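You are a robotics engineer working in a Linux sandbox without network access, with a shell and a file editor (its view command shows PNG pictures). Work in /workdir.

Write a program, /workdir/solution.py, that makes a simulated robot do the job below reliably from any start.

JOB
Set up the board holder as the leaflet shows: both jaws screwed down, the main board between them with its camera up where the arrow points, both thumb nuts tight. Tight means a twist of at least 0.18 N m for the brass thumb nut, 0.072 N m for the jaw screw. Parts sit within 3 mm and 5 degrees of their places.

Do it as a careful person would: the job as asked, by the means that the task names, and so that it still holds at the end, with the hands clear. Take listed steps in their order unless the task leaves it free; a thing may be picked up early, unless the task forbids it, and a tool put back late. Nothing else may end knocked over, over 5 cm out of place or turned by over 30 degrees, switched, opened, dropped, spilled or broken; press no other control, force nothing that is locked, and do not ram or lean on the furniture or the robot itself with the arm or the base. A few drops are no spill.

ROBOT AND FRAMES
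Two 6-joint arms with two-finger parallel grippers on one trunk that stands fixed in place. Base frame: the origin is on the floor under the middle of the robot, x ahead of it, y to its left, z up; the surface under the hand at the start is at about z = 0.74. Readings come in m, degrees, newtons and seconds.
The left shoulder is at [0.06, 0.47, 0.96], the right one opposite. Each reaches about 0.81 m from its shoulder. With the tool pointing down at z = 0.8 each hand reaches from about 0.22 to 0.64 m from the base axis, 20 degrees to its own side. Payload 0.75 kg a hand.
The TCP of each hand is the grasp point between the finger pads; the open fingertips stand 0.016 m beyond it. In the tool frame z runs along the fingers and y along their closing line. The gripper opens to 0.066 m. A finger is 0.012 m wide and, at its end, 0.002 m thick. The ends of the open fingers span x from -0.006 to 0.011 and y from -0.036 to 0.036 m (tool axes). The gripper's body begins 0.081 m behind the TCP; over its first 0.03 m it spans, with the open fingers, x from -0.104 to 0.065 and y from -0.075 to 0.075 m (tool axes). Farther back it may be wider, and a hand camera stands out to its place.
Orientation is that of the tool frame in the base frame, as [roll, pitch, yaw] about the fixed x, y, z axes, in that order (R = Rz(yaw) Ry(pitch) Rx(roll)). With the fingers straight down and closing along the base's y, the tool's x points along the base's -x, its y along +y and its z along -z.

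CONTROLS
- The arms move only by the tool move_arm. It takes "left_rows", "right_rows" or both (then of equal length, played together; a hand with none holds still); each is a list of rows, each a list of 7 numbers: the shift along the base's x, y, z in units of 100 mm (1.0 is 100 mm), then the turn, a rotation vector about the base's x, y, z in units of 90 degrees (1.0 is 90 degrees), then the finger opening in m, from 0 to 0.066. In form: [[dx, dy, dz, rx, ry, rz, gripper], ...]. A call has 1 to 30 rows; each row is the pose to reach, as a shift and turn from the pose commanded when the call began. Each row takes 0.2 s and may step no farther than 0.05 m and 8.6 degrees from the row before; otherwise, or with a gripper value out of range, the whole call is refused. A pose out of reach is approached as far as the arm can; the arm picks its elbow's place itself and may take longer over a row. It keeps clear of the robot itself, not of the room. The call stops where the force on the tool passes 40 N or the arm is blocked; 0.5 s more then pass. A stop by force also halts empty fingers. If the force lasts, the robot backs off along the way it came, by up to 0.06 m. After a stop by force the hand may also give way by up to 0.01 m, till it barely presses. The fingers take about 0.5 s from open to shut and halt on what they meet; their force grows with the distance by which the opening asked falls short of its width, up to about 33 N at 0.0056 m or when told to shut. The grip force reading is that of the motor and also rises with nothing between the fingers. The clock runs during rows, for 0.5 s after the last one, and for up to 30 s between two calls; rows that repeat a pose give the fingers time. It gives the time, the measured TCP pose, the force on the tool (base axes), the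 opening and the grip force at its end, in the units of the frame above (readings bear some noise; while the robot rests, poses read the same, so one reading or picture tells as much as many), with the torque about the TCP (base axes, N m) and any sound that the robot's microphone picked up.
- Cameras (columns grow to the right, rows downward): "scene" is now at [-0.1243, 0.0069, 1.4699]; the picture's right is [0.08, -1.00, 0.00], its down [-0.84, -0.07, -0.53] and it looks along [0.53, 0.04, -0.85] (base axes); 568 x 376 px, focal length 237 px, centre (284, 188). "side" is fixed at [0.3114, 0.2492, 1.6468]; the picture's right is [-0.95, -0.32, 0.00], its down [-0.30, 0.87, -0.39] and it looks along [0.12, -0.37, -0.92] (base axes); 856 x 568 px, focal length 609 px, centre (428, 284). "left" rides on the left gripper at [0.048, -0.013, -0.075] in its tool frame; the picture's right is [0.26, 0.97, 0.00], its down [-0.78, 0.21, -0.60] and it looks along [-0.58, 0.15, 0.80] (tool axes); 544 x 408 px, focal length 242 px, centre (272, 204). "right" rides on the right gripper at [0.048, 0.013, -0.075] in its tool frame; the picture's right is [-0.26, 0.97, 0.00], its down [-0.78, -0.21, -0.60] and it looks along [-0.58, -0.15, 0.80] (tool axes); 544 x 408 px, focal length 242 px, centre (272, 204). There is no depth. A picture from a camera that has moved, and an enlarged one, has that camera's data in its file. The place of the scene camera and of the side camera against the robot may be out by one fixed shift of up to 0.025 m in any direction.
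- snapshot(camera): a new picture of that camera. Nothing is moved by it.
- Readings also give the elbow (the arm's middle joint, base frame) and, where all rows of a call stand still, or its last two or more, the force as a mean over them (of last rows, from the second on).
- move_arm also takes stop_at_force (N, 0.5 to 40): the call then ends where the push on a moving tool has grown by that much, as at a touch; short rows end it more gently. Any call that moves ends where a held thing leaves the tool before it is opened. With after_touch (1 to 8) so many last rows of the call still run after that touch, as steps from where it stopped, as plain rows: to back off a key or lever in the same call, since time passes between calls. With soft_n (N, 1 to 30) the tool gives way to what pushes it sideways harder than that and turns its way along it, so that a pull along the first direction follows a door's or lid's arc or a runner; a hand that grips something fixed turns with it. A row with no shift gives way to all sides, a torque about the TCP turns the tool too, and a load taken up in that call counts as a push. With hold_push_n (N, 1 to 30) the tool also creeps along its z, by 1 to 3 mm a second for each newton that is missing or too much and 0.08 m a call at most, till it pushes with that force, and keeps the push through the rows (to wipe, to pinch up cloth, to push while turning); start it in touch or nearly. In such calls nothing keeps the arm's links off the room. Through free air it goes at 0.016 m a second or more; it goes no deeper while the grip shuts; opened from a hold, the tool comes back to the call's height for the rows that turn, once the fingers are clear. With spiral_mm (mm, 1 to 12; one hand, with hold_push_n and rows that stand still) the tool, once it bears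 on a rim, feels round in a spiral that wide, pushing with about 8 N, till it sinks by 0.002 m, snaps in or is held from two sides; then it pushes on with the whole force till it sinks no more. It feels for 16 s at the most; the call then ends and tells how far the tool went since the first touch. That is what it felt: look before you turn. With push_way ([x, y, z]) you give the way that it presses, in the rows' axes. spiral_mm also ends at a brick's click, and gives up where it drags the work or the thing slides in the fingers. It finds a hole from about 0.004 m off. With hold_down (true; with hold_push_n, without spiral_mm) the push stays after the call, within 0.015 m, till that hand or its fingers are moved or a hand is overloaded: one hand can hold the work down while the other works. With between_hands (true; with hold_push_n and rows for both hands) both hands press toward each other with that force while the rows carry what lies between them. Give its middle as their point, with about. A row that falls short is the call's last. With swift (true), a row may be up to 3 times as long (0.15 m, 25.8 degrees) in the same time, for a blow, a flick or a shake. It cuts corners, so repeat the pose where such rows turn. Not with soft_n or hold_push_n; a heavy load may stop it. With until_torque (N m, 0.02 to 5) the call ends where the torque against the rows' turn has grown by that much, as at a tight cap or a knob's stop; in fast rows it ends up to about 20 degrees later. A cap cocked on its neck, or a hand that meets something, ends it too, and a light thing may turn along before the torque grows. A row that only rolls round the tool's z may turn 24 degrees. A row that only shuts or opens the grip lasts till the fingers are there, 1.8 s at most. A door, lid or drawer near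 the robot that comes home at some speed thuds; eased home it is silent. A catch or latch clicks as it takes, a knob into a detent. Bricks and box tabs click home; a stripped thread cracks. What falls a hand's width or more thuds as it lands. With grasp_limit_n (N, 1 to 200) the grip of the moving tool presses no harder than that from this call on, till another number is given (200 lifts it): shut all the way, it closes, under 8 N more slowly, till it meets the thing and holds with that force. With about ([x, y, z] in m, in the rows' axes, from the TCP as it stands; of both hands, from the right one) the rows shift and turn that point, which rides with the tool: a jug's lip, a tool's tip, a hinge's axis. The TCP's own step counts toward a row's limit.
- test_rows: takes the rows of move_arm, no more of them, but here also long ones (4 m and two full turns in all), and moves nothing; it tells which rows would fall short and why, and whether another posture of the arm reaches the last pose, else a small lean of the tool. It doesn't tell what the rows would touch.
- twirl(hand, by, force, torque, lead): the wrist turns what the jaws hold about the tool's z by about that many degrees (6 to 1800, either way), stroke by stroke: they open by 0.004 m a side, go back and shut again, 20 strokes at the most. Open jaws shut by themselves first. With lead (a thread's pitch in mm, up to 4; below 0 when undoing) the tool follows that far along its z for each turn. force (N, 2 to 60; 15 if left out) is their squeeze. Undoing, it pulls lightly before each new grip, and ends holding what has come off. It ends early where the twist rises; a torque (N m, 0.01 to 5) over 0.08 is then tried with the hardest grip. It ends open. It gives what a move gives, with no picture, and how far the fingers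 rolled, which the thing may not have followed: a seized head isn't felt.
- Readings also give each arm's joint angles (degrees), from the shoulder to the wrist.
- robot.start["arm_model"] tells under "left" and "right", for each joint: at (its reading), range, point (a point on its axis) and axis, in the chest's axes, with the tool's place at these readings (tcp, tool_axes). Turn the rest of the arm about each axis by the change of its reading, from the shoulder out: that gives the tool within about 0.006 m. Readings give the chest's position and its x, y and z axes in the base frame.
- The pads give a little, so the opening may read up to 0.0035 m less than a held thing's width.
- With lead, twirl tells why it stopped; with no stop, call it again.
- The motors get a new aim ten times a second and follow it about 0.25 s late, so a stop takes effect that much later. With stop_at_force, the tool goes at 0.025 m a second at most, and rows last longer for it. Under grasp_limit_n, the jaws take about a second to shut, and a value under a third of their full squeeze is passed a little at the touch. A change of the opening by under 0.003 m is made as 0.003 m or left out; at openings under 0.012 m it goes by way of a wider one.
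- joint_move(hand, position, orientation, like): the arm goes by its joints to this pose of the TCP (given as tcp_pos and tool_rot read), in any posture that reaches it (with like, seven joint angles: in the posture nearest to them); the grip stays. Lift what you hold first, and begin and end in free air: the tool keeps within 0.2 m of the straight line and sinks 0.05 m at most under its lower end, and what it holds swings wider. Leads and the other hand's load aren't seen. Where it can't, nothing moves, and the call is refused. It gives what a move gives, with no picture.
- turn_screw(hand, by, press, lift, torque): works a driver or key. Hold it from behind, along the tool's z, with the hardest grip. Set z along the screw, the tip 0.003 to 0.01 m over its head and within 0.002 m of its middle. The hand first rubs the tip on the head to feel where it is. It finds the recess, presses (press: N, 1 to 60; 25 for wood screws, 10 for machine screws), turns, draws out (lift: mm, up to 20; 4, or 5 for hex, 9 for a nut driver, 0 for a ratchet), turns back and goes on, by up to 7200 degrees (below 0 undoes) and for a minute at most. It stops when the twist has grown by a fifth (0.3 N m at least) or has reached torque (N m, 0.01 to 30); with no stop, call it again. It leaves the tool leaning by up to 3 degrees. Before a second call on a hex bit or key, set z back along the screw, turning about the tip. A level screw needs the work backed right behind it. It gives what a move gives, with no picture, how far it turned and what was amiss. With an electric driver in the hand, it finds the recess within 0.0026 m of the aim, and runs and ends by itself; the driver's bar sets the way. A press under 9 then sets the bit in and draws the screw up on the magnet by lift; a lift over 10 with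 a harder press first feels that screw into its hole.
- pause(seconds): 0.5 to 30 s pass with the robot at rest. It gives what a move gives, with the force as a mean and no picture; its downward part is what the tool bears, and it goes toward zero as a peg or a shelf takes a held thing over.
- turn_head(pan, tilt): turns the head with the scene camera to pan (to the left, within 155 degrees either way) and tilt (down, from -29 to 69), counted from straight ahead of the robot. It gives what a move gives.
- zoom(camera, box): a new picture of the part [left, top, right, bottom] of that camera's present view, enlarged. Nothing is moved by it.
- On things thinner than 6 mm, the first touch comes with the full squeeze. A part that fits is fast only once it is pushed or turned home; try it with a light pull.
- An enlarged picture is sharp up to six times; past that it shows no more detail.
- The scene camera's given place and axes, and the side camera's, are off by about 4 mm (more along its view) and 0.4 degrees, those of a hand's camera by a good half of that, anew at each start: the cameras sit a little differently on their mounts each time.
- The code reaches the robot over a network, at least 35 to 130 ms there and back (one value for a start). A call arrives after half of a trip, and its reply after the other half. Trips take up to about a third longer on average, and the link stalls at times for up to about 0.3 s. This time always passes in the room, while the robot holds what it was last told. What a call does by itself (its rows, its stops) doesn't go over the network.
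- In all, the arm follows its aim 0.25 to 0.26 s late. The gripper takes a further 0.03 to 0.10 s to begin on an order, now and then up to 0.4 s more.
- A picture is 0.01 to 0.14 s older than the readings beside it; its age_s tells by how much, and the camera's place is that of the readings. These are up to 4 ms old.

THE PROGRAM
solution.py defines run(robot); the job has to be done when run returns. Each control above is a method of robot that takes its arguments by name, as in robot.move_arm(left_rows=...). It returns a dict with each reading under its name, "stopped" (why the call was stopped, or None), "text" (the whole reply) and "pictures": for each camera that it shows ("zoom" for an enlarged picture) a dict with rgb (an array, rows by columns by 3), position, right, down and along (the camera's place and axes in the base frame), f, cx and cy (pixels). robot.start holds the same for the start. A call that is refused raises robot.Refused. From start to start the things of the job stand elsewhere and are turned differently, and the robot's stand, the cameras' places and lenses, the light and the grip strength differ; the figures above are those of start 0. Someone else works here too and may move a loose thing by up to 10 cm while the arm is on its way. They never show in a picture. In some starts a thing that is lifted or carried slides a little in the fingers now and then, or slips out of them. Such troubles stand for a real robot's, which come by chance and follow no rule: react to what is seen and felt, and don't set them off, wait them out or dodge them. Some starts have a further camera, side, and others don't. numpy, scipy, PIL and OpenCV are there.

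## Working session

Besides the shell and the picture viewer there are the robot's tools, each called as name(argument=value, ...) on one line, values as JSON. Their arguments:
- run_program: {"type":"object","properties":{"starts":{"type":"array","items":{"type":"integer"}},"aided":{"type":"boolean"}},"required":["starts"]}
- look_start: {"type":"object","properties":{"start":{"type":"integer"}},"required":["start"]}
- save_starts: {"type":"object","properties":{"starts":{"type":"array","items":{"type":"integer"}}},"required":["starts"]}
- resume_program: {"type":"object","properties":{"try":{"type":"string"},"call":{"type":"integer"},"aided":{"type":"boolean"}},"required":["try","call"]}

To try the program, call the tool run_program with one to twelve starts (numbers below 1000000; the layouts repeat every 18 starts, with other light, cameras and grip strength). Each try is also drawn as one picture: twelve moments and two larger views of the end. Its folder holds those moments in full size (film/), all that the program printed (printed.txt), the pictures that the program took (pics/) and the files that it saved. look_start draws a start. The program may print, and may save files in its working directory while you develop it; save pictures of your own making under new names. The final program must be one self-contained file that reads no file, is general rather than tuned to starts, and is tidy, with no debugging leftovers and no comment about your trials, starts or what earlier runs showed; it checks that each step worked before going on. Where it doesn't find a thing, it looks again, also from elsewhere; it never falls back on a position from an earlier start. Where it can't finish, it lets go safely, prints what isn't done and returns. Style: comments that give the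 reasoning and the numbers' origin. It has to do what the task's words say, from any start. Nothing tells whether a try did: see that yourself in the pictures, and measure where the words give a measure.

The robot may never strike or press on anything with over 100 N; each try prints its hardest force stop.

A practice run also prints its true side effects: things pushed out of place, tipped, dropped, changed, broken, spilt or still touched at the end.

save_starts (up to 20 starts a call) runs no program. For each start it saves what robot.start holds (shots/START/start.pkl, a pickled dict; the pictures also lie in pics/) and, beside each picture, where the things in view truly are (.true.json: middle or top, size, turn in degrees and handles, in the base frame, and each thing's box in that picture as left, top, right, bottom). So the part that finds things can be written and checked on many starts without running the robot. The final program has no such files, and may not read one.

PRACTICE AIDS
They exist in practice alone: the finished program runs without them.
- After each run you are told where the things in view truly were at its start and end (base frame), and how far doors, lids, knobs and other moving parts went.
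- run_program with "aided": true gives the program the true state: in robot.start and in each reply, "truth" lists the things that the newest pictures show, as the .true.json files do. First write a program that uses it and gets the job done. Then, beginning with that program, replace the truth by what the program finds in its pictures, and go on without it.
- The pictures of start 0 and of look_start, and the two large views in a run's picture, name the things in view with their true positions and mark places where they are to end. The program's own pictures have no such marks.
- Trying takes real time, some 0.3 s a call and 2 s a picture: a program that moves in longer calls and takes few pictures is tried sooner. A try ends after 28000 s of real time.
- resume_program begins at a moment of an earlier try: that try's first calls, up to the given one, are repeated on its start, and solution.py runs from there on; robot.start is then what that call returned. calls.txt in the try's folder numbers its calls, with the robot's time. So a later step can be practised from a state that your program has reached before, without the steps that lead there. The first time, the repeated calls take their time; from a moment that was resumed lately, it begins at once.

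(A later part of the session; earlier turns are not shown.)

```bash
cd /workdir; cat src/d_arm.py
```

```text
# ----------------------------------------------------------------------------------------------
# An arm: where its hand truly is, and how to get it somewhere in spite of the joints' friction
# ----------------------------------------------------------------------------------------------

JOINTS = [0, 1, 3, 4, 5, 6]   # of the seven readings, the third belongs to no joint
OPEN = 66.0
WRIST = np.array([0.0, 0.0, -200.0])   # where the wrist's axes meet, in the tool frame
STRAIGHTEST = 12.0                     # degrees of bend that the elbow always keeps


def short(value, enough, scale):
    """A cost that grows with the square of what a value lacks."""
    return (max(0.0, enough - value) / scale) ** 2


def posture(heading, lean):
    """Tool axes for fingers that lean from straight down toward the heading and close across it."""
    return exp(UP * heading) @ exp([0, -lean, 0]) @ np.diag([-1.0, 1.0, -1.0])


def between(A, B, mm=30.0, degrees=7.0):
    """Poses along the straight way from A to B, without A."""
    d = gap(B, A)
    n = int(np.ceil(max(norm(d[:3]) / mm, deg(norm(d[3:])) / degrees, 1e-6)))
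    return [nudge(A, d * (k + 1) / n) for k in range(n)]


class Arm:
    """The readings come from the motors and miss the true hand by some mm and degrees. A Kalman
    filter learns that from each picture of the holder. Its state: six joint offsets, the shoulder's
    mounting, the hand's mounting, and a remainder that holds only near the present posture."""

    PRIOR = np.r_[rad([2.0] * 6), 15, 15, 3, rad([0.7, 0.7, 1.5]), [2.0] * 3, rad([0.4] * 3),
                  0.5, 0.5, 0.8, rad([0.15] * 3)]

    def __init__(self, bench, side):
        self.bench, self.side, self.sign, start = bench, side, 1 if side == "left" else -1, bench.robot.start
        model, chest = start["arm_model"][side], np.array(start["chest position"])
        self.zero = rad(np.array(model["at"])[JOINTS])
        self.limits = rad(np.array(model["range"])[JOINTS])
        self.points = (np.array(model["point"])[JOINTS] + chest) * 1000
        self.axes = unit(np.array(model["axis"])[JOINTS])
        self.end = frame(Rotation.from_matrix(np.array(model["tool_axes"]).T).as_matrix(),
                         (np.array(model["tcp"]) + chest) * 1000)
        self.shoulder = self.points[1]
        self.upper, self.fore = norm(self.points[2] - self.shoulder), norm(carry(self.end, WRIST) - self.points[2])
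        self.crank = np.arccos(unit(self.points[2] - self.shoulder)[2]) - self.zero[1]   # of the upper arm
        self.x, self.P = np.zeros(24), np.diag(self.PRIOR ** 2)
        self.grip, self.held, self.q, self.parked, self.calibrated = OPEN, None, None, False, False
        self.read(start)
        self.goal, self.lag = self.q, np.zeros(6)   # the angles last asked for; the aim's lead on them
        self.commanded = posture(yaw_of(self.told) + np.pi, 0)   # the hands begin straight down
        self.lens = View(start["pictures"][side])
        self.eye = self.told_eye = inv(self.told) @ self.lens.told   # the camera in the tool frame

    def chain(self, q):
        T, axes, points = np.eye(4), [], []
        for axis, point, angle in zip(self.axes, self.points, q - self.zero):
            axes.append(T[:3, :3] @ axis)
            points.append(T[:3, :3] @ point + T[:3, 3])
            R = exp(axis * angle)
            T = T @ frame(R, point - R @ point)
        T = T @ self.end
        return T, np.c_[np.cross(axes, T[:3, 3] - points), axes].T

    def truly(self, q):
        T, J = self.chain(q + self.x[:6])
        return nudge(self.mount @ T @ self.hand, self.x[18:]), J

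    def outline(self, T):
        """The joint angles for T in closed form, elbow up and wrist bent down; None if too far."""
        T = inv(self.mount) @ nudge(T, -self.x[18:]) @ inv(self.hand)
        x, y, z = carry(T, WRIST) - self.shoulder
        cosine = (x * x + y * y + z * z - self.upper ** 2 - self.fore ** 2) / (2 * self.upper * self.fore)
        if abs(cosine) > np.cos(rad(STRAIGHTEST)):
            return None
        waist, bend = np.arctan2(y, x), np.arccos(cosine)
        rise = np.arctan2(np.hypot(x, y), z) - np.arctan2(self.fore * np.sin(bend), self.upper + self.fore * cosine)
        M = (exp(UP * waist) @ exp([0, rise + bend, 0])).T @ T[:3, :3]
        way = self.axes[0, 2]
        return np.array([way * waist, rise - self.crank, bend + self.crank, way * np.arctan2(M[1, 2], M[0, 2]),
                         np.arccos(np.clip(M[2, 2], -1, 1)), way * np.arctan2(M[2, 1], -M[2, 0])]) - self.x[:6]

    def strain(self, q):
        """What a posture costs: nothing well inside the arm's range, endless beyond it."""
        if q is None:
            return np.inf
        spare = deg(np.minimum(q - self.limits[:, 0], self.limits[:, 1] - q))
        bend, forearm, pitch = deg([q[2] + self.x[2] - self.crank, q[3], q[4]])
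        if spare[1] < 1.5 or spare[3:].min() < 6 or pitch < 18 or abs(forearm) > 115:
            return np.inf
        return (short(spare[1], 7, 4) + short(spare[3:].min(), 20, 12) + short(bend, 36, 14)
                + short(pitch, 40, 16) + 0.5 * (forearm / 90) ** 2)

    @staticmethod
    def solve(forward, T, q):
        for _ in range(12):
            F, J = forward(q)
            miss = gap(T, F)
            if norm(miss[:3]) < 0.02 and norm(miss[3:]) < 1e-4:
                break
            step = np.linalg.lstsq(J, miss, rcond=1e-6)[0]
            q = q + step * min(1, 0.2 / np.abs(step).max())
        return q

    def joints(self, T):
        """The joint angles that truly put the hand at T."""
        q = self.outline(T)
        if q is None or (q < self.limits[:, 0] - 0.02).any() or (q > self.limits[:, 1] + 0.02).any():
            raise Trouble("a pose is out of the %s arm's reach" % self.side)
        return self.solve(self.truly, T, q)

    def read(self, reply):
        side = self.side
        self.width, self.squeeze = reply[side + "_gripper_width"] * 1000, reply[side + "_grasp_force"]
        self.torque = np.array(reply[side + "_wrist_torque"])
        self.take(frame(Rotation.from_euler("xyz", reply[side + "_tool_rot"], degrees=True).as_matrix(),
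                        np.array(reply[side + "_tcp_pos"]) * 1000),
                  rad(np.array(reply[side + "_joint angles"])[JOINTS]))

    def take(self, told, angles):
        # The pose is read more finely than the angles are, so the angles are taken from it.
        q = self.solve(self.chain, told, angles)
        if self.q is not None:
            keep = np.exp(-deg(norm(q - self.q)) / 40)
            self.x[18:] *= keep
            self.P[18:] *= keep
            self.P[:, 18:] *= keep
            self.P[18:, 18:] += np.diag(self.PRIOR[18:] ** 2) * (1 - keep ** 2)
        self.told, self.q = told, q
        self.update()

    def update(self):
        self.mount = nudge(shift(*self.shoulder), self.x[6:12]) @ shift(*-self.shoulder)
        self.hand = nudge(np.eye(4), self.x[12:18])
        self.pose = self.truly(self.q)[0]
        if self.held:
            self.held.pose = self.pose @ self.hold

    def sensitivity(self, point):
        """How the state moves and turns the hand, told about a point."""
        T, J = self.truly(self.q)
        H = np.hstack([J, about(self.shoulder, T[:3, 3]), np.kron(np.eye(2), T[:3, :3]), np.eye(6)])
        return about(T[:3, 3], point) @ H

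    def learn(self, seen, place):
        """Takes in the fit of a thing whose place is known."""
        x0 = self.x.copy()
        for _ in range(2):
            camera = self.pose @ self.eye
            turn = np.kron(np.eye(2), camera[:3, :3])
            noise = turn @ np.linalg.inv(seen.info + spread(30, 0.5)) @ turn.T
            H = self.sensitivity(place[:3, 3])
            gain = self.P @ H.T @ np.linalg.inv(H @ self.P @ H.T + noise)
            self.x = x0 + gain @ (gap(place, camera @ seen.pose) + H @ (self.x - x0))
            self.update()
        self.P = self.P - gain @ H @ self.P

    def play(self, q):
        """Friction holds a joint still while its aim moves within this half width, as measured by
        small steps to and fro. The shoulder's grows with the load, that is with the reach."""
        reach = norm((carry(self.chain(q)[0], WRIST) - self.shoulder)[:2])
        return rad([0.17, 0.00195 * reach, 0.4, 0.05, 0.15, 0.13])

    def send(self, aims, grips, **options):
        """Sends the motors' aims as rows, filled in so that none steps too far. Rows count from
        the commanded pose, which the hand sags from; that sag is kept, turning with the waist."""
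        aim, steps = self.goal + self.lag, []
        start = last = frame(self.commanded, self.chain(aim)[0][:3, 3])
        sag, waist = log(self.commanded @ self.chain(aim)[0][:3, :3].T), aim[0]

        def command(q):
            return nudge(self.chain(q)[0], np.r_[0, 0, 0, exp(self.axes[0] * (q[0] - waist)) @ sag])

        for to, grip in zip(aims, np.broadcast_to(self.grip if grips is None else grips, len(aims))):
            d = gap(command(to), last)
            n = int(max(norm(d[:3]) / 45, deg(norm(d[3:])) / 8)) + 1
            steps += [(command(aim + (to - aim) * (k + 1) / n), grip) for k in range(n)]
            aim, last = to, steps[-1][0]
        for k in range(0, len(steps), 30):
            rows = [[*(gap(T, start) / np.repeat([100, np.pi / 2], 3)), grip / 1000] for T, grip in steps[k:k + 30]]
            start, self.grip = steps[k:k + 30][-1]
            reply = self.bench.call("move_arm", **{self.side + "_rows": np.array(rows).tolist()}, **options)
            self.commanded = (self.told if reply["stopped"] else start)[:3, :3]
            if reply["stopped"]:
                break
        return reply

    def drive(self, angles, grips=None, pressing=False, **options):
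        """One call through these joint angles. A joint that turns back has its aim taken across its
        play. In free air the move starts from where the arm is; when pressing, from where it was
        last sent, since what it falls short by is then the push."""
        if not pressing:
            self.goal = self.q
        q, lag, aims = self.goal, self.lag, []
        for to in angles:
            moves = ((to - q) * lag > 0) | (np.abs(to - q) > rad([0.03, 0.08, 0.1, 0.1, 0.1, 0.1]))
            q, lag = np.where(moves, to, q), np.where(moves, np.sign(to - q) * self.play(to), lag)
            aims.append(q + lag)
        reply = self.send(aims, grips, **options)
        self.goal, self.lag = (self.q, 0 * lag) if reply["stopped"] else (q, lag)
        return reply

    def pinch(self, grip, **options):
        """Only the fingers move; such a row lasts till they are there."""
        return self.send([self.goal + self.lag], grip, **options)

    def ease(self):
        """Takes the push away, so that the hand doesn't spring when it lets go."""
        self.send([self.q], None)
        self.goal, self.lag = self.q, 0 * self.lag

    def follow(self, poses, grips=None, pressing=False, **options):
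        return self.drive([self.joints(T) for T in poses], grips, pressing, **options)

    def go(self, *stations, grip=None, pressing=False, **options):
        poses = [self.truly(self.goal)[0] if pressing else self.pose]
        for T in stations:
            poses += between(poses[-1], T)
        return self.follow(poses[1:], grip, pressing, **options)

    def creep(self, T, point):
        """A short step that brings this point of the tool to where T has it. Turns of under half a
        degree are left out, as they only stir the joints."""
        if norm(gap(T, self.pose)[3:]) < rad(0.5):
            T = shift(*(carry(T, point) - carry(self.pose, point))) @ self.pose
        self.go(T)
```

```bash
cd /workdir; cat src/b_edges.py
```

```text
# ----------------------------------------------------------------------------------------------
# Pictures, and fitting the edges of a known shape to them
# ----------------------------------------------------------------------------------------------

ANY, DARK, LIGHT, BLUE, GREEN, WARM, BARE = range(7)   # what an edge has on its inner side


def tints(rgb):
    """How strongly each kind shows; ratios, so that shade and brightness hardly count."""
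    r, g, b = rgb[..., 0], rgb[..., 1], rgb[..., 2]
    total = r + g + b + 20
    light, blue, green = 0.5 * np.log(total), (b - r) / total, (2 * g - r - b) / total
    return np.stack([0 * total, -light, light, blue, green, -blue, -green], -1)


class View:
    """A picture with its camera. Points are given in the camera's axes (right, down, along)."""

    def __init__(self, picture):
        self.rgb = cv2.GaussianBlur(picture["rgb"].astype(np.float32), (0, 0), 0.7)
        self.f, self.c = picture["f"], np.array([picture["cx"], picture["cy"]], float)
        axes = np.array([picture[k] for k in ("right", "down", "along")]).T
        self.told = frame(Rotation.from_matrix(axes).as_matrix(), np.array(picture["position"]) * 1000)
        self.size = np.array(self.rgb.shape[1::-1])
        self.blockers = []   # (solid, its pose in the camera, margin): what is known to be in the way
        self.arm = None

    @property
    def camera(self):
        return self.arm.pose @ self.arm.eye if self.arm else self.told

    def pixel(self, P):
        return self.c + self.f * P[..., :2] / np.maximum(P[..., 2:], 1.0)

    def ray(self, uv):
        xy = (np.asarray(uv, float) - self.c) / self.f
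        return np.concatenate([xy, np.ones_like(xy[..., :1])], -1)

    def colour(self, uv):
        uv = (uv - 0.5).astype(np.float32)
        return cv2.remap(self.rgb, uv[..., 0], uv[..., 1], cv2.INTER_LINEAR, borderMode=cv2.BORDER_REPLICATE)

    def shows(self, P, others=()):
        uv = self.pixel(P)
        ok = (P[:, 2] > 10) & (uv > 4).all(1) & (uv < self.size - 4).all(1)
        for solid, pose, margin in [*self.blockers, *others]:
            back = inv(pose)
            ok[ok] = ~solid.hides(back[:3, 3], carry(back, P[ok]), margin)
        return ok


class Shape:
    """Edge samples of a part. Each has a place, a tangent, a way out of the part and a kind, and
    counts where its first face looks toward the eye and (for an outline) its second looks away."""

    def __init__(self, name="", spacing=2.0, rough=0.25):
        self.name, self.spacing, self.rough = name, spacing, rough   # between samples; how far edges may stray
        self.rows, self.posts, self.solids, self.table = [], [], [], None

    def add(self, P, tangent, out, kind, front=UP, back=(0, 0, 0)):
        parts = [np.broadcast_to(np.asarray(v, float), P.shape) for v in (P, tangent, out, front, back)]
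        self.rows.append(np.c_[np.hstack(parts), np.full(len(P), kind)])
        self.table = None

    def line(self, a, b, out, kind, front=UP, back=(0, 0, 0), n=None):
        a, b = np.asarray(a, float), np.asarray(b, float)
        n = n or max(2, round(norm(b - a) / self.spacing))
        self.add(a + np.outer((np.arange(n) + 1) / (n + 1), b - a), unit(b - a), out, kind, front, back)

    def patch(self, xy, z, kind):
        """A flat mark, its corners given anticlockwise."""
        P = np.c_[np.asarray(xy, float), np.full(len(xy), float(z))]
        for a, b in zip(P, np.roll(P, -1, 0)):
            self.line(a, b, np.cross(unit(b - a), UP), kind)

    def circle(self, x, y, z, r, kind, n=16, front=UP):
        out = ring(0, 0, 0, 1, n)
        self.add(out * r + (x, y, z), np.cross(UP, out), out, kind, front)

    def rim(self, z, r, face, kind, crease=None, n=24):
        """Where a round part's side meets its top (face 1) or its underside (face -1)."""
        out, end = ring(0, 0, 0, 1, n), UP * face
        P, along = out * r + UP * z, np.cross(UP, out)
        self.add(P, along, out + end, kind, end, out)
        self.add(P, along, out + end, kind, out, end)
        if crease is not None:
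            self.add(P, along, out, crease, unit(out - 0.15 * end))

    def box(self, xs, ys, zs, kind, crease=ANY, inset=0.0, foot=True):
        """An upright box: its outline, and with crease the top's edges over the sides in view."""
        self.solids.append(Solid(corners(xs, ys, zs)))
        xy = np.array([[xs[0], ys[0], 0], [xs[1], ys[0], 0], [xs[1], ys[1], 0], [xs[0], ys[1], 0]], float)
        low, high = UP * zs[0], UP * zs[1]
        for a, b in zip(xy, np.roll(xy, -1, 0)):
            along = unit(b - a)
            out, p, q = np.cross(along, UP), a + along * inset, b - along * inset
            self.line(p + high, q + high, out, kind, UP, out)
            if foot:
                self.line(p + low, q + low, out - UP, kind, out)
            if crease is not None:
                self.line(p + high, q + high, out, crease, unit(out - 0.15 * UP))
            if zs[1] - zs[0] > 8 and not inset:
                self.line(b + low, b + high, out + along, kind, out, along)
                self.line(b + low, b + high, out + along, kind, along, out)

    def post(self, x, y, r, z0, z1, kind, n=5, solid=True):
        """An upright cylinder, whose flanks depend on where it is seen from."""
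        self.posts.append((x, y, r, np.linspace(z0, z1, n + 2)[1:-1], kind))
        if solid:
            self.solids.append(Solid(np.r_[ring(x, y, z0, r), ring(x, y, z1, r)]))

    def samples(self, eye):
        if self.table is None:
            self.table = np.vstack(self.rows) if self.rows else np.zeros((0, 16))
        S = self.table
        look = unit(eye - S[:, :3])
        S = S[((S[:, 9:12] * look).sum(1) > 0.02) & ((S[:, 12:15] * look).sum(1) <= 0)]
        rows = [S[:, [0, 1, 2, 3, 4, 5, 6, 7, 8, 15]]]
        for x, y, r, zs, kind in self.posts:
            to = (eye - (x, y, 0)) * (1, 1, 0)
            c = r / max(norm(to), 1e-6)
            for side in (-1, 1) if c < 0.5 else ():
                out = unit(to) * c + side * np.cross(UP, unit(to)) * np.sqrt(1 - c * c)
                rows.append([[x + r * out[0], y + r * out[1], z, *UP, *out, kind] for z in zs])
        S = np.vstack(rows)
        for solid in self.solids:
            S = S[~solid.hides(eye, S[:, :3], -0.35)]
        return S


def find_edges(view, shape, pose, reach, others=()):
    """For each sample in view, the three best edges within reach pixels across it."""
    S = shape.samples(inv(pose)[:3, 3])
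    S = S[view.shows(carry(pose, S[:, :3]), others)]
    if len(S) < 6:
        return None
    uv = view.pixel(carry(pose, S[:, :3]))
    along = unit(view.pixel(carry(pose, S[:, :3] + 0.1 * S[:, 3:6])) - uv)
    across = np.c_[along[:, 1], -along[:, 0]]
    outward = view.pixel(carry(pose, S[:, :3] + 0.1 * S[:, 6:9])) - uv
    across *= np.where((across * outward).sum(1) < 0, -1, 1)[:, None]
    s = np.arange(-reach - 3, reach + 3.01, 0.5)
    line = uv[:, None] + s[:, None] * across[:, None]
    colours = sum(view.colour(line + k * along[:, None]) for k in (-1, 0, 1)) / 3
    step = norm(colours[:, 8:-4] - colours[:, 4:-8], axis=2)
    kind = S[:, 9].astype(int)
    tint = tints(colours)[np.arange(len(S)), :, kind]
    fall = tint[:, 1:-11] - tint[:, 11:-1]
    fitting = np.where(kind[:, None] == ANY, 1.0, np.clip(fall / 0.12, 0, 1))
    left, mid, right = step[:, :-2], step[:, 1:-1], step[:, 2:]
    score = np.where((mid > left) & (mid >= right) & (mid > 7), np.sqrt(mid) * fitting[:, 1:-1], 0)
    place = s[7:-7] + 0.25 * (left - right) / np.minimum(left - 2 * mid + right, -1e-6)
    best = np.argsort(-score, 1)[:, :3]
    score, place = np.take_along_axis(score, best, 1), np.take_along_axis(place, best, 1)
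    place[(score < 0.45 * score[:, :1]) | (score < 1.5)] = 1e3
    return S, across, (across * uv).sum(1)[:, None] + place


def misfit(view, pose, found):
    """How far each sample lies from its nearest edge, and how a nudge of the pose changes that."""
    S, across, edges = found
    P = carry(pose, S[:, :3])
    off = edges - (across * view.pixel(P)).sum(1)[:, None]
    off = off[np.arange(len(S)), np.abs(off).argmin(1)]
    G = view.f / P[:, 2:] * np.c_[across, -(across * P[:, :2]).sum(1) / P[:, 2]]
    return off, np.c_[G, np.cross(P - pose[:3, 3], G)]


class Fit:
    """A part's pose in a camera, the information of that pose, and the share of edges that agree."""

    def __init__(self, pose, info=np.zeros((6, 6)), share=0.0, count=0):
        self.pose, self.info, self.share, self.count = pose, info, share, count


def fit(view, shape, pose, reaches=(10, 5, 3, 2), prior=None, others=()):
    """Pulls the shape onto the picture's edges. The prior is a pose and its information."""
    mean, firm = prior or (pose, spread(30, 0.5))
    grain = max(1.0, shape.rough * view.f / norm(pose[:3, 3]))   # in pixels
    for reach in np.maximum(reaches, 2 * grain).round():
        found = find_edges(view, shape, pose, reach, others)
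        if found is None:
            return Fit(pose)
        for width in np.maximum(1.5 * grain, reach * np.array([1.3, 1.0, 0.8, 0.6])):
            off, J = misfit(view, pose, found)
            # Neighbouring samples err together, so each counts for less than its own scatter says.
            weight = np.clip(1 - (off / width) ** 2, 0, 1) ** 2 / max(0.8 * grain, width / 6) ** 2
            info = J.T @ (J * weight[:, None])
            pose = nudge(pose, np.linalg.solve(info + firm, J.T @ (weight * off) + firm @ gap(mean, pose)))
    agree = np.abs(misfit(view, pose, found)[0]) < grain
    return Fit(pose, info, agree.mean(), int(agree.sum()))


def spread(mm, turn, R=np.eye(3)):
    """The information of a pose that is uncertain by so much along and about the axes of R."""
    B = np.kron(np.eye(2), R)
    return B @ np.diag(1 / np.r_[np.broadcast_to(mm, 3), np.broadcast_to(turn, 3)] ** 2) @ B.T


def seek(view, shape, pose, span, prior=None, others=(), tries=3):
    """Fits a shape that may lie up to span pixels from where it is expected."""
    small = cv2.GaussianBlur(tints(view.rgb).astype(np.float32), (0, 0), 2.5)
    gy, gx = np.gradient(small, axis=(0, 1))
    steps = np.arange(-span, span + 1, 3.0)
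    moves = np.stack(np.meshgrid(steps, steps), -1).reshape(-1, 2)
    guesses = []
    for roll in rad([-4, 0, 4]):
        turned = nudge(pose, np.r_[0, 0, 0, unit(pose[:3, 3]) * roll])
        found = find_edges(view, shape, turned, 2, others)
        if found is None:
            continue
        S, across = found[0][::2], found[1][::2]
        uv = view.pixel(carry(turned, S[:, :3]))
        at = np.clip((uv + moves[:, None]).astype(int), 0, view.size - 1)
        kind = S[:, 9].astype(int)
        pick = (at[..., 1], at[..., 0], np.where(kind == ANY, LIGHT, kind))
        fall = -(gx[pick] * across[:, 0] + gy[pick] * across[:, 1])
        score = np.clip(np.where(kind == ANY, 0.5 * np.abs(fall), fall), -0.005, 0.025).sum(1)
        for _ in range(tries):
            k, middle = score.argmax(), uv.mean(0)
            swing = np.cross(unit(view.ray(middle)), unit(view.ray(middle + moves[k])))
            guesses.append((score[k], frame(exp(swing)) @ turned))
            score[norm(moves - moves[k], axis=1) < 9] = -1e9
    guesses.sort(key=lambda g: -g[0])
    fits = [fit(view, shape, g, (12, 8, 5, 3, 2), prior, others) for _, g in guesses[:tries + 2]]
    return max(fits, key=lambda f: f.count, default=Fit(pose))
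```

```bash
cd /workdir; cat src/e_bench.py src/f_survey.py
```

```text
# ----------------------------------------------------------------------------------------------
# The bench: what lies where, and looking at it
# ----------------------------------------------------------------------------------------------

AGREE = 0.68   # share of a shape's edges that must show; a right fit has 0.75 to 1, a wrong one 0.5


class Thing:
    def __init__(self, shape, pose, base=None):
        self.shape, self.pose, self.base = shape, pose, base   # base: the thing that it stands in

    @property
    def middle(self):
        return carry(self.pose, self.shape.solids[0].middle)


def reaches(view, mm, distance):
    """Shrinking searches, in pixels, that begin with so many mm at this distance."""
    first = max(4.0, mm * view.f / distance)
    return np.geomspace(first, 2, int(np.log2(first)) + 2).round()


def zoom_box(lens, P, size):
    """The box of a picture that holds so many mm round P (camera axes); None for all of it."""
    scale = np.clip(lens.size[1] / lens.f * P[2] / size, 1, 6)
    half = lens.size / scale / 2
    middle = np.clip(lens.pixel(P), half, lens.size - half)
    return np.r_[middle - half, middle + half].round().astype(int).tolist() if scale > 1.15 else None


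class Bench:
    def __init__(self, robot):
        self.robot, self.holder = robot, None
        self.fitted, self.loose, self.clutter = [], [], []   # on the holder; to be fetched; in the way
        self.arms = [Arm(self, side) for side in ("left", "right")]
        self.head, self.head_shift = None, np.eye(4)

    @property
    def things(self):
        return [self.holder] * bool(self.holder) + self.fitted + self.loose + self.clutter

    def call(self, control, **arguments):
        reply = getattr(self.robot, control)(**arguments)
        for arm in self.arms if "left_tcp_pos" in reply else ():
            arm.read(reply)
        return reply

    def shoot(self, camera, box):
        if box is None:
            return View(self.call("snapshot", camera=camera)["pictures"][camera])
        return View(self.call("zoom", camera=camera, box=box)["pictures"]["zoom"])

    def picture(self, arm, point=None, size=0.0):
        """What a hand's camera sees (or without arm, the head's), enlarged round the point."""
        if arm is None:
            P = carry(inv(self.head_shift @ self.head.told), point)
            view = self.shoot("scene", zoom_box(self.head, P, size))
            view.told = self.head_shift @ view.told
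            return view
        view = self.shoot(arm.side, None if point is None else
                          zoom_box(arm.lens, carry(inv(arm.pose @ arm.eye), point), size))
        arm.take(view.told @ inv(arm.told_eye), arm.q)   # it may have crept since its last move
        view.arm = arm
        view.blockers = [(solid, inv(arm.eye), 0.8) for solid in gripper(round(arm.width))[:4]]
        return view

    def hiders(self, view, but):
        back = inv(view.camera)
        return [(solid, back @ thing.pose, 1.2) for thing in [self.holder, *self.fitted, *self.loose]
                if thing and thing is not but for solid in thing.shape.solids]

    def register(self, view, span=0):
        """Fits the holder in a hand's picture and teaches the arm by it. Tells whether it fitted."""
        arm, place = view.arm, self.holder.pose
        guess, hiders = inv(view.camera) @ place, self.hiders(view, self.holder)
        H = np.kron(np.eye(2), view.camera[:3, :3].T) @ arm.sensitivity(place[:3, 3])
        prior = guess, np.linalg.inv(4 * H @ arm.P @ H.T)
        if span:
            seen = seek(view, HOLDER, guess, span, prior, hiders)
        else:
            seen = fit(view, HOLDER, guess, reaches(view, 3.0, 110), prior, hiders)
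        good = seen.share > AGREE and seen.count > 50
        if good:
            arm.learn(seen, place)
        return good

    def match(self, view, thing, mm, turn, wide=0.0, axes=None, pose=None):
        """Fits a thing that lies within about so many mm and radians, along and about these axes,
        of where it is thought to be; with wide, it is first sought that many mm around."""
        back, pose = inv(view.camera), thing.pose if pose is None else pose
        guess, hiders = back @ pose, self.hiders(view, thing)
        axes = back @ (shift(*pose[:3, 3]) if axes is None else axes)
        lever = about(guess[:3, 3], axes[:3, 3])
        prior, distance = (guess, lever.T @ spread(mm, turn, axes[:3, :3]) @ lever), max(guess[2, 3], 60)
        if wide:
            seen = seek(view, thing.shape, guess, min(120, wide * view.f / distance), prior, hiders)
        else:
            seen = fit(view, thing.shape, guess, reaches(view, 1.5 * np.max(mm), distance), prior, hiders)
        seen.place, seen.good = view.camera @ seen.pose, seen.share > AGREE and seen.count > 20
        return seen

    def recognise(self, view, thing, guesses, mm, turn, axes=None):
        """The best fit from several guesses at a thing's pose."""
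        return max((self.match(view, thing, mm, turn, axes=axes, pose=guess) for guess in guesses),
                   key=lambda seen: seen.share * seen.count)
# ----------------------------------------------------------------------------------------------
# The survey: coloured patches in a view from above, each checked by fitting its shape
# ----------------------------------------------------------------------------------------------

AREA = (150.0, 950.0), (-560.0, 480.0)   # the bench in front of the robot, in x and y
CELL = 2.0                               # mm a pixel of the chart
LEAFLET_LEAN, LEAFLET_HIGH = rad(25), 310.0
LYING = np.arctan((HEAD_R - SHANK_R) / SHANK)   # a lying screw rests on its head's rim and its tip


def disc(mm):
    return cv2.getStructuringElement(cv2.MORPH_ELLIPSE, (2 * round(mm / CELL) + 1,) * 2)


def opened(mask, mm):
    return cv2.morphologyEx(mask.astype(np.uint8), cv2.MORPH_OPEN, disc(mm)) > 0


def prism(xy, high):
    s = Shape()
    hull = np.float32([xy - 1, xy + 1, xy + (1, -1)]).reshape(-1, 2)
    s.solids.append(Solid([[*p, z] for p in cv2.boxPoints(cv2.minAreaRect(hull)) for z in (TABLE, TABLE + high)]))
    return Thing(s, np.eye(4))


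def lying(x, y, toward):
    """The pose of a screw that lies with its middle at x, y and its head toward this bearing."""
    return flat(x, y, TABLE + 3.7, toward) @ frame(exp([0, np.pi / 2 - LYING, 0])) @ shift(z=-(SHANK + HEAD) / 2)


class Chart:
    """A picture redrawn as from straight above. Its colours are counted against the grey mat's,
    fitted as a smooth surface, so that neither the light nor the camera's colour cast matters."""

    def __init__(self, view):
        self.view, self.level = view, TABLE + 6
        x, y = np.meshgrid(*(np.arange(*ends, CELL) for ends in AREA))
        P = carry(inv(view.camera), np.stack([x, y, 0 * x + self.level], -1))
        self.open = view.shows(P.reshape(-1, 3)).reshape(x.shape)
        shade = np.log(view.colour(view.pixel(P)) + 8)
        u, v = (x - 500) / 400, y / 400
        terms = np.stack([u ** 0, u, v, u * u, u * v, v * v], -1)
        mat = np.median(shade[self.open & (np.abs(x - 460) < 130) & (np.abs(y + 30) < 330)], 0) + 0 * shade
        for near in (0.16, 0.12, 0.1, 0.1):
            bare = self.largest(self.open & (norm(shade - mat, axis=-1) < near * np.sqrt(3))
                                & (np.ptp(shade - mat, axis=-1) < 0.1))
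            mat = terms @ np.linalg.lstsq(terms[bare][::7], shade[bare][::7], rcond=None)[0]
        self.mat = np.zeros(x.shape, np.uint8)
        cv2.fillConvexPoly(self.mat, cv2.convexHull(np.argwhere(bare)[:, ::-1].astype(np.int32)), 1)
        ratio, inside = np.exp(shade - mat), cv2.erode(self.mat, disc(4)) > 0
        r, g, b = np.moveaxis(ratio / ratio.sum(-1, keepdims=True), -1, 0)
        light = ratio.mean(-1).astype(np.float32)
        self.gold = (r - b > 0.2) & (g - b > 0.1) & (cv2.dilate(self.mat, disc(60)) > 0)
        self.blue, self.green, self.red, self.white, self.dark = (mask & inside for mask in (
            b - r > 0.2, (2 * g - r - b > 0.13) & (g > b), (r - g > 0.2) & (g - b < 0.1),
            (light > 1.08) & (np.abs(r - b) < 0.1), light < 0.62))
        self.glint = np.abs(light - cv2.medianBlur(cv2.medianBlur(light, 5), 5)) * inside

    @staticmethod
    def largest(mask):
        _, labels, stats, _ = cv2.connectedComponentsWithStats(opened(mask, 4).astype(np.uint8))
        if len(stats) < 2:
            raise Trouble("the mat isn't in view")
        return labels == 1 + stats[1:, cv2.CC_STAT_AREA].argmax()

    @staticmethod
    def cells(xy):
        """The rows and columns of points of the chart."""
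        return tuple(((xy - [AREA[0][0], AREA[1][0]]) / CELL).round().astype(np.int32).T[::-1])

    def patches(self, mask, least, most, close=0.0):
        """The x, y of the pixels of each patch with an area in this range, the largest first."""
        mask = cv2.morphologyEx((mask & self.open).astype(np.uint8), cv2.MORPH_CLOSE, disc(close))
        _, labels, stats, _ = cv2.connectedComponentsWithStats(mask)
        areas = stats[:, cv2.CC_STAT_AREA] * CELL ** 2
        return [np.argwhere(labels == k)[:, ::-1] * CELL + [AREA[0][0], AREA[1][0]]
                for k in np.argsort(-areas) if k and least < areas[k] < most]

    def raised(self, xy, z):
        """Where points of the chart truly are if they lie at the height z."""
        eye = self.view.camera[:3, 3]
        return eye[:2] + (xy - eye[:2]) * (eye[2] - z) / (eye[2] - self.level)

    def cover(self, thing, margin):
        """Takes what a known thing hides out of the search."""
        eye, mask = self.view.camera[:3, 3], np.zeros(self.open.shape, np.uint8)
        for solid in thing.shape.solids:
            P = carry(thing.pose, solid.points)
            xy = eye[:2] + (P[:, :2] - eye[:2]) * (eye[2] - self.level) / np.maximum(eye[2] - P[:, 2:], 30)
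            cv2.fillConvexPoly(mask, cv2.convexHull(np.column_stack(self.cells(xy)[::-1])), 1)
        self.open &= cv2.dilate(mask, disc(margin)) == 0


def extent(xy):
    """The middle of a patch and the bearing of its long sides."""
    box = cv2.boxPoints(cv2.minAreaRect(xy.astype(np.float32)))
    along = max(box[1] - box[0], box[2] - box[1], key=norm)
    return box.mean(0), np.arctan2(along[1], along[0])


class Surveyor(Bench):
    leaflet = None

    def overview(self, pan, tilt):
        self.call("turn_head", pan=pan, tilt=tilt)
        self.head = self.shoot("scene", None)
        return Chart(self.picture(None, np.array([450, -40, TABLE]), 700))

    def find_holder(self, chart):
        """The holder is the dark plate with an orange arrow on it. Its fit also tells how far the
        head's camera is off in height; its place then defines the frame that all else goes by."""
        around = cv2.blur(chart.dark.astype(np.float32), (30, 30)) > 0.5
        for xy in chart.patches(chart.gold & around, 120, 700):
            x, y = chart.raised(xy.mean(0), TABLE + PLATE)
            holder, view = Thing(HOLDER, None), self.picture(None, np.array([x, y, TABLE]), 220)
            guesses = [flat(x, y, TABLE, yaw) for yaw in rad(np.arange(0, 360, 10))]
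            seen = self.recognise(view, holder, guesses, (10, 10, 15), (0.007, 0.007, 0.1))
            if seen.good:
                self.head_shift = shift(z=TABLE - seen.place[2, 3]) @ self.head_shift
                self.holder = Thing(HOLDER, flat(*seen.place[:2, 3], TABLE, yaw_of(seen.place)))
                return True
        return False

    def find_leaflet(self, chart):
        """The leaflet is the big white patch behind the holder; its near edge stands on the bench."""
        for xy in chart.patches(opened(chart.white, 2), 1e4, 1e6, 6):
            hull = cv2.approxPolyDP(cv2.convexHull(xy.astype(np.float32)), 6, True)[:, 0]
            a, b = max(zip(hull, np.roll(hull, -1, 0)), key=lambda e: e[0][1] - e[1][1] - abs(e[0][0] - e[1][0]))
            a, b = chart.raised(np.array([a, b]), TABLE)
            if norm(a - b) > 150 and abs((a + b)[1] / 2 - self.holder.pose[1, 3]) < 250:
                s, half = Shape(), norm(a - b) / 2 + 5
                back, top = LEAFLET_HIGH * np.sin(LEAFLET_LEAN), LEAFLET_HIGH * np.cos(LEAFLET_LEAN)
                s.solids.append(Solid([[x, y, z] for x, z in ((-3, 0), (back, top), (back + 40, 0)) for y in (-half, half)]))
                self.leaflet = Thing(s, flat(*(a + b) / 2, TABLE, np.arctan2(b[0] - a[0], a[1] - b[1])))
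                return True
        return False

    @staticmethod
    def guesses(shape, chart, xy):
        """Poses to start a fit from, for a patch; and by how many mm and radians they may be off."""
        middle, bearing = extent(xy)
        x, y = chart.raised(middle, TABLE + (4 if shape is SCREW else shape.solids[0].middle[2]))
        round_about, level = rad(np.arange(0, 360, 15)), ((5, 5, 2), (0.01, 0.01, 0.15))
        if shape is JAW:
            return [flat(x, y, TABLE, yaw) for yaw in round_about], *level
        if shape is BOARD:   # flat on the mat, on its 11 mm rest, or propped up against that
            return [flat(*chart.raised(middle, TABLE + z), TABLE + z, bearing + yaw) @ frame(exp([rad(roll), 0, 0]))
                    for yaw in (0, np.pi) for z, roll in ((0, 0), (11, 0), (7, 17), (7, -17))], (6, 6, 4), (0.15,) * 3
        if shape is SCREW:
            return [lying(x + dx, y + dy, yaw) for yaw in round_about
                    for dx, dy in ((0, 0), (4, 0), (-4, 0), (0, 4), (0, -4))], (2, 2, 1), (0.02, 0.02, 0.15)
        return [flat(x + dx, y, TABLE, bearing + yaw) for dx in (-5, 0, 5)
                for yaw in ((-0.15, 0, 0.15) if shape is BLOCK else (0,))], *level

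    def identify(self, chart, shape, patches, wanted):
        """Looks closely at each patch; the best fits join the loose things."""
        found = []
        for xy in patches if wanted > 0 else ():
            guesses, mm, turn = self.guesses(shape, chart, xy)
            thing = Thing(shape, guesses[0])
            view = self.picture(chart.view.arm, thing.middle, 150)
            seen = self.recognise(view, thing, guesses, mm, turn)
            thing.pose = seen.place
            filled = self.holes(view, thing) if shape is BLOCK else []
            if seen.share > 0.6 and filled is not None:
                found.append((seen.share, thing, filled))
        for _, thing, filled in sorted(found, key=lambda entry: -entry[0])[:wanted]:
            self.loose += [thing] + [Thing(SCREW, thing.pose @ shift(x, 0, BLOCK_SEAT), thing) for x in filled]
            chart.cover(thing, 3)

    @staticmethod
    def holes(view, block):
        """Which of the block's holes have a screw; None if it has no holes, as the board's rest."""
        def light(x, z):
            P = np.vstack([ring(x, 0, z, r) for r in (0.7, 2, 3.3)])
            return view.colour(view.pixel(carry(inv(view.camera) @ block.pose, P))[None]).sum(-1)
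        white, places = np.median(light(0, BLOCK_HIGH)), (-BLOCK_X, BLOCK_X)
        if all(light(x, BLOCK_HIGH).min() < 0.7 * white for x in places):
            return [x for x in places if (light(x, BLOCK_SEAT + SHANK + HEAD) < 0.8 * white).mean() > 0.2]

    def survey(self, chart):
        """Finds the loose parts anew, and what else lies about."""
        def wanted(shape, count):
            return count - sum(thing.shape is shape for thing in self.fitted + self.loose)

        self.loose = [thing for thing in self.loose if thing.base in self.fitted]
        self.clutter, self.mat = [self.leaflet], chart.mat
        for thing in self.things:
            chart.cover(thing, 3)
        # Areas in square mm. The board's green is cut up by its shields, so wider gaps are closed.
        for shape, count, mask, *sizes in ((JAW, 2, chart.blue, 1200, 6000, 6), (NUT, 2, chart.gold, 250, 1500, 2),
                                           (BOARD, 1, chart.green, 1000, 7000, 18), (BLOCK, 1, chart.white, 900, 4500, 6)):
            self.identify(chart, shape, chart.patches(mask, *sizes)[:4], wanted(shape, count))
        # The driver stays where it is: a red and black handle 34 thick, with a bright shaft.
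        thick = opened(chart.red | chart.dark, 6)
        for xy in chart.patches(chart.red | chart.dark | (chart.glint > 0.12), 900, 6000, 4):
            cells, xy = chart.cells(xy), chart.raised(xy, TABLE + 17)
            if chart.red[cells].any() and thick[cells].any():
                self.clutter += [prism(xy[thick[cells]], 34), prism(xy, 19)]
        self.clutter += [prism(xy, 11) for xy in chart.patches(chart.white, 150, 3000, 4)]
        for thing in self.clutter:
            chart.cover(thing, 3)
        specks = [xy for xy in chart.patches(chart.glint > 0.09, 16, 500, 4) if np.ptp(xy, axis=0).max() < 36]
        specks.sort(key=lambda xy: -chart.glint[chart.cells(xy)].sum())
        self.identify(chart, SCREW, specks[:4], wanted(SCREW, 2))
```

```bash
cd /workdir; cat src/g_plan.py
```

```text
# ----------------------------------------------------------------------------------------------
# Planning: which arm takes a part how, so that both ends of its way are in reach and clear
# ----------------------------------------------------------------------------------------------

CARRY = 60.0   # parts travel this high: just over the studs, so that one that slips out falls little
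HEADINGS = rad(np.arange(-180, 180, 15))
LEANS = rad([0, 10, 20, 28, 35, 41, 47, -15, -28, -36, -43])


def lifted(T, mm):
    return shift(z=mm) @ T


def lowest(solids, T):
    return min(carry(T, solid.points)[:, 2].min() for solid in solids)


def pinch_pose(x, y, low, high, heading, lean):
    """The tool pose with the fingers' lowest corner at the height low, and with the middle of what
    they cover from there up to high at x, y."""
    R = posture(0, lean)
    root, tip = finger_corners(1, 0, -10), finger_corners(1, 0, TIP[2])
    path = np.array([root[0], tip[0], tip[1], root[1]]) @ R.T
    edge = np.vstack([np.linspace(a, b, 50) for a, b in zip(path, path[1:])])
    bottom = edge[:, 2].min()
    covered = edge[edge[:, 2] < bottom + 0.7 * (high - low), 0]
    return flat(x, y, low, heading) @ frame(R, (-(covered.min() + covered.max()) / 2, 0, -bottom))


class Grasp:
    """The tool's pose on a part, the part's width there, the opening to come in with, and a cost."""

    def __init__(self, pose, width, opening, cost=0.0):
        self.pose, self.width, self.opening, self.cost = pose, width, opening, cost


@functools.lru_cache(None)
def grasps(shape):
    quarters = [(k * np.pi / 2, k % 2) for k in range(4)]
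    if shape is JAW:
        # By its upper half, to stay over the rails. Reach is gained by taking it off its middle, and
        # askew by less than the pads' friction angle.
        ways = [(0, 0, 0)] + [(lean, back, 0) for lean in LEANS[1:] for back in (0, 10, 20)]
        ways += [(lean, 16, skew) for lean in LEANS if abs(lean) > 0.4 for skew in rad([-11, 11])]
        return [Grasp(flat(0, 0, 0, heading) @ pinch_pose(-back * np.sign(lean), 0, 6, JAW_HIGH, skew, lean),
                      60 - 2 * odd + bool(skew), OPEN, (back / 20) ** 2 - 0.3 * odd + (4 - 2 * odd) * bool(skew))
                for heading, odd in quarters for lean, back, skew in ways]
    if shape is BOARD:   # by its camera block, since the sheet is too thin to pinch off the mat
        return [Grasp(pinch_pose(30, 0, 1, 4.2, heading, lean), 16, 26 - 2 * odd, 0.8 * odd + (lean / 0.6) ** 2)
                for heading, odd in quarters for lean in LEANS]
    if shape is NUT:
        return [Grasp(pinch_pose(0, 0, 5, NUT_HIGH, 0, lean), 2 * NUT_R, 40) for lean in LEANS]
    steep = rad([52, 65, 80, 95, 110, 125])   # for a screw that lies
    return [Grasp(frame(posture(0, lean), UP * (SHANK - 0.5)) @ shift(*-TIP), 2 * HEAD_R, 19)
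            for lean in np.r_[LEANS, steep, -steep]]


def aliases(shape, pose):
    """The poses that a round part might as well be said to have."""
    if shape not in (NUT, SCREW):
        return [pose]
    if tilt_of(pose) < 0.5:
        return [flat(*pose[:3, 3], heading) for heading in HEADINGS]
    axis = pose[:3, 2]
    level = unit(np.cross(UP, axis))
    return [frame(np.c_[np.cross(k * level, axis), k * level, axis], pose[:3, 3]) for k in (1, -1)]


class Seat:
    """Where a part is to go. Its point meets the mouth of the seat so far (entry) over its final
    pose. The mouth belongs to the guide; a seat on the mat has none."""

    def __init__(self, shape, pose, guide=None, entry=0.0, point=(0, 0, 0), cost=0.0):
        self.pose, self.guide, self.entry, self.point, self.cost = pose, guide, entry, np.array(point, float), cost
        self.poses = aliases(shape, pose)


class Planner(Surveyor):
    def room(self, T, opening, but=None):
        """How near the fingers, and how near the rest of the gripper, come to anything."""
        solids = gripper(round(opening))
        fingers, body = solids[0:3:2], solids[1:4:2] + solids[4:]
        tips = lowest(fingers, T)
        near, far = 6.0 if tips > TABLE - 0.5 else 0.0, min(20.0, lowest(body, T) - TABLE)
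        for thing in self.things:
            if thing is not but and far > 0:
                beside = [s for s in thing.shape.solids if carry(thing.pose, s.points)[:, 2].max() > tips + 0.5]
                near = clearance(fingers, T, beside, thing.pose, near)
                far = clearance(body, T, thing.shape.solids, thing.pose, far)
        return near, far

    def effort(self, arm, T, opening, thing, quick=False):
        """What it costs to work at T: strain, lean, a grazing view of the fingertips, little room."""
        cost = arm.strain(arm.outline(T))
        if cost < np.inf:
            sight = deg(np.arcsin(unit(carry(T, arm.eye[:3, 3]) - carry(T, TIP))[2]))
            cost += (0.2 * arm.strain(arm.outline(lifted(T, CARRY))) + (1 + T[2, 2]) * 4 + short(sight, 40, 16)
                     + short(90 - sight, 20 * (thing.shape is SCREW), 8))
        if cost < np.inf and not quick:
            near, far = self.room(T, opening, thing)
            near = 6.0 if thing.shape is BOARD else near   # these fingers stay within its outline
            cost += np.inf if near < 0.7 or far < 3 else short(near, 5, 2) + short(far, 16, 5)
        return cost

    def options(self, thing, poses, quick=False):
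        """For each arm and grasp, the cost and the pose of the best of these poses."""
        table = {}
        for arm in self.arms:
            for grasp in grasps(thing.shape):
                rough = [self.effort(arm, pose @ grasp.pose, grasp.opening, thing, True) for pose in poses]
                best = np.inf, poses[0]
                for k in np.argsort(rough):
                    if rough[k] >= best[0]:
                        break
                    cost = rough[k] if quick else self.effort(arm, poses[k] @ grasp.pose, grasp.opening, thing)
                    best = min(best, (cost, poses[k]), key=lambda entry: entry[0])
                table[arm, grasp] = best
        return table

    @staticmethod
    def pair(take, put):
        """The cheapest arm and grasp for a way from one table of options to another."""
        arm, grasp = min(take, key=lambda key: take[key][0] + put[key][0] + key[1].cost)
        return take[arm, grasp][0] + put[arm, grasp][0] + grasp.cost, arm, grasp, take[arm, grasp][1]

    def spots(self, thing):
        """Free places on the mat, the roomiest first."""
        mat, found = cv2.erode(self.mat, disc(50)), []
        solids = [(s, inv(other.pose)) for other in self.things if other is not thing for s in other.shape.solids]
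        for xy in corners(np.arange(250, 620, 20), np.arange(-260, 261, 20), (TABLE + 2,)):
            free = min(s.distance(carry(back, xy)) for s, back in solids) - thing.shape.solids[0].radius
            if mat[Chart.cells(xy[:2])] and free > 10:
                found.append((-min(free, 40), norm(xy[:2] - (380, 0)), xy[:2]))
        spots = []
        for _, _, xy in sorted(found, key=lambda entry: entry[:2]):
            if all(norm(xy - other) > 55 for other in spots):
                spots.append(xy)
        return spots[:12]

    def halts(self, thing):
        """Seats at which a part may be put down to be taken anew, by the other hand if need be."""
        shape, yaws = thing.shape, (0,) if thing.shape is NUT else HEADINGS[::2]
        seats = [Seat(shape, lying(x, y, yaw) if shape is SCREW else flat(x, y, TABLE, yaw), cost=3 + 2 * (shape is SCREW))
                 for x, y in self.spots(thing) for yaw in yaws]
        for jaw in self.fitted if shape is SCREW else ():
            if jaw.shape is JAW and not self.screw_in(jaw, thing):
                seats.append(self.hole(jaw, 3))
        return seats

    def screw_in(self, jaw, but=None):
        mouth = carry(jaw.pose, (HOLE_X - JAW_X, 0, JAW_HIGH))
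        return any(thing.shape is SCREW and thing is not but and norm(thing.middle - mouth) < 12 for thing in self.things)

    def hole(self, jaw, cost=0.0):
        """A screw slides down its hole till its tip is 0.8 into the plate."""
        x = np.sign((inv(self.holder.pose) @ jaw.pose)[0, 3]) * HOLE_X
        return Seat(SCREW, self.holder.pose @ shift(x, 0, PLATE - 0.8), jaw, JAW_HIGH + 0.8, cost=cost)

    def plan(self, things, seat):
        """The part to take and the first leg of its way to the seat: arm, grasp, pose and seat."""
        ways = []
        for thing in things:
            take, put = self.options(thing, aliases(thing.shape, thing.pose)), self.options(thing, seat.poses)
            cost, *leg = self.pair(take, put)
            ways.append((cost, thing, *leg, seat, take, put))
        for _, thing, *_, take, put in list(ways) if min(way[0] for way in ways) > 7 else ():
            def through(halt, quick):
                there = self.options(thing, halt.poses, quick)
                cost, *leg = self.pair(take, there)
                return cost + halt.cost + self.pair(there, put)[0], thing, *leg, halt
            halts = sorted(self.halts(thing), key=lambda halt: through(halt, True)[0])
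            ways += [through(halt, False) for halt in halts[:8]]
        best = min(ways, key=lambda way: way[0])
        if best[0] == np.inf:
            raise Trouble("no hand can take it there")
        self.note("plan", best[0], best[2].side, best[3].width, best[5] is seat)
        return best[1:6]

    def sweep(self, thing, low, high, opening):
        """The arm, lean and falling headings for turning a part: half a turn if the arm allows it.
        A leaning hand has to swing round the part, which makes for shorter strokes."""
        ways, headings = [], rad(np.arange(350, -190, -10))
        for arm in self.arms:
            for lean in LEANS:
                poses = [pinch_pose(*thing.pose[:2, 3], low, high, heading, lean) for heading in headings[:36]]
                costs = np.array([self.effort(arm, T, opening, thing) for T in poses] * 2)
                rolls = np.array([arm.outline(T)[5] if cost < np.inf else 0 for T, cost in zip(poses, costs)] * 2)
                for first in range(36):
                    for last in range(first + 3, first + 19):
                        run = slice(first, last + 1)
                        if np.abs(np.diff(rolls[run])).max() < 1:
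                            cost = (costs[run].mean() + costs[run].max()) / 2 + 30 / (last - first)
                            ways.append((cost, arm, lean, headings[first], headings[last]))
        best = min(ways, key=lambda way: way[0])
        if best[0] == np.inf:
            raise Trouble("no hand can turn it")
        self.note("sweep", best[0], best[1].side, deg(best[2:]))
        return best[1:]

    def route(self, arm, T):
        """Joint angles from here to T, with the shoulder raised on the way as far as is needed."""
        def room(q):
            hand = arm.truly(q)[0]
            loads = [(gripper(round(arm.grip if arm.held is None else arm.width)), hand)]
            loads += [(arm.held.shape.solids, hand @ arm.hold)] if arm.held else []
            return min([lowest(solids, pose) - TABLE for solids, pose in loads]
                       + [clearance(solids, pose, thing.shape.solids, thing.pose)
                          for solids, pose in loads for thing in self.things if thing is not arm.held])

        start, end = arm.q, arm.joints(T)
        need = min(13.0, room(start) - 3, room(end) - 3)
        along = np.linspace(0, 1, int(np.max(deg(np.abs(end - start)) / (4, 4, 4, 7, 7, 7))) + 3)[1:]
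        along = (along + (1 - np.cos(np.pi * along)) / 2) / 2   # gently off and gently to rest
        for lift in rad([0, 4, 8, 14, 22, 32]):
            path = start + np.outer(along, end - start)
            path[:, 1] -= lift * np.sin(np.pi * along) ** 2 / np.maximum(np.sin(np.pi * along), 1e-9) ** 1.3
            if all(room(q) >= need for q in path):
                return list(path)
        raise Trouble("the %s arm finds no free way" % arm.side)

    def note(self, *words, **more):
        pass
```

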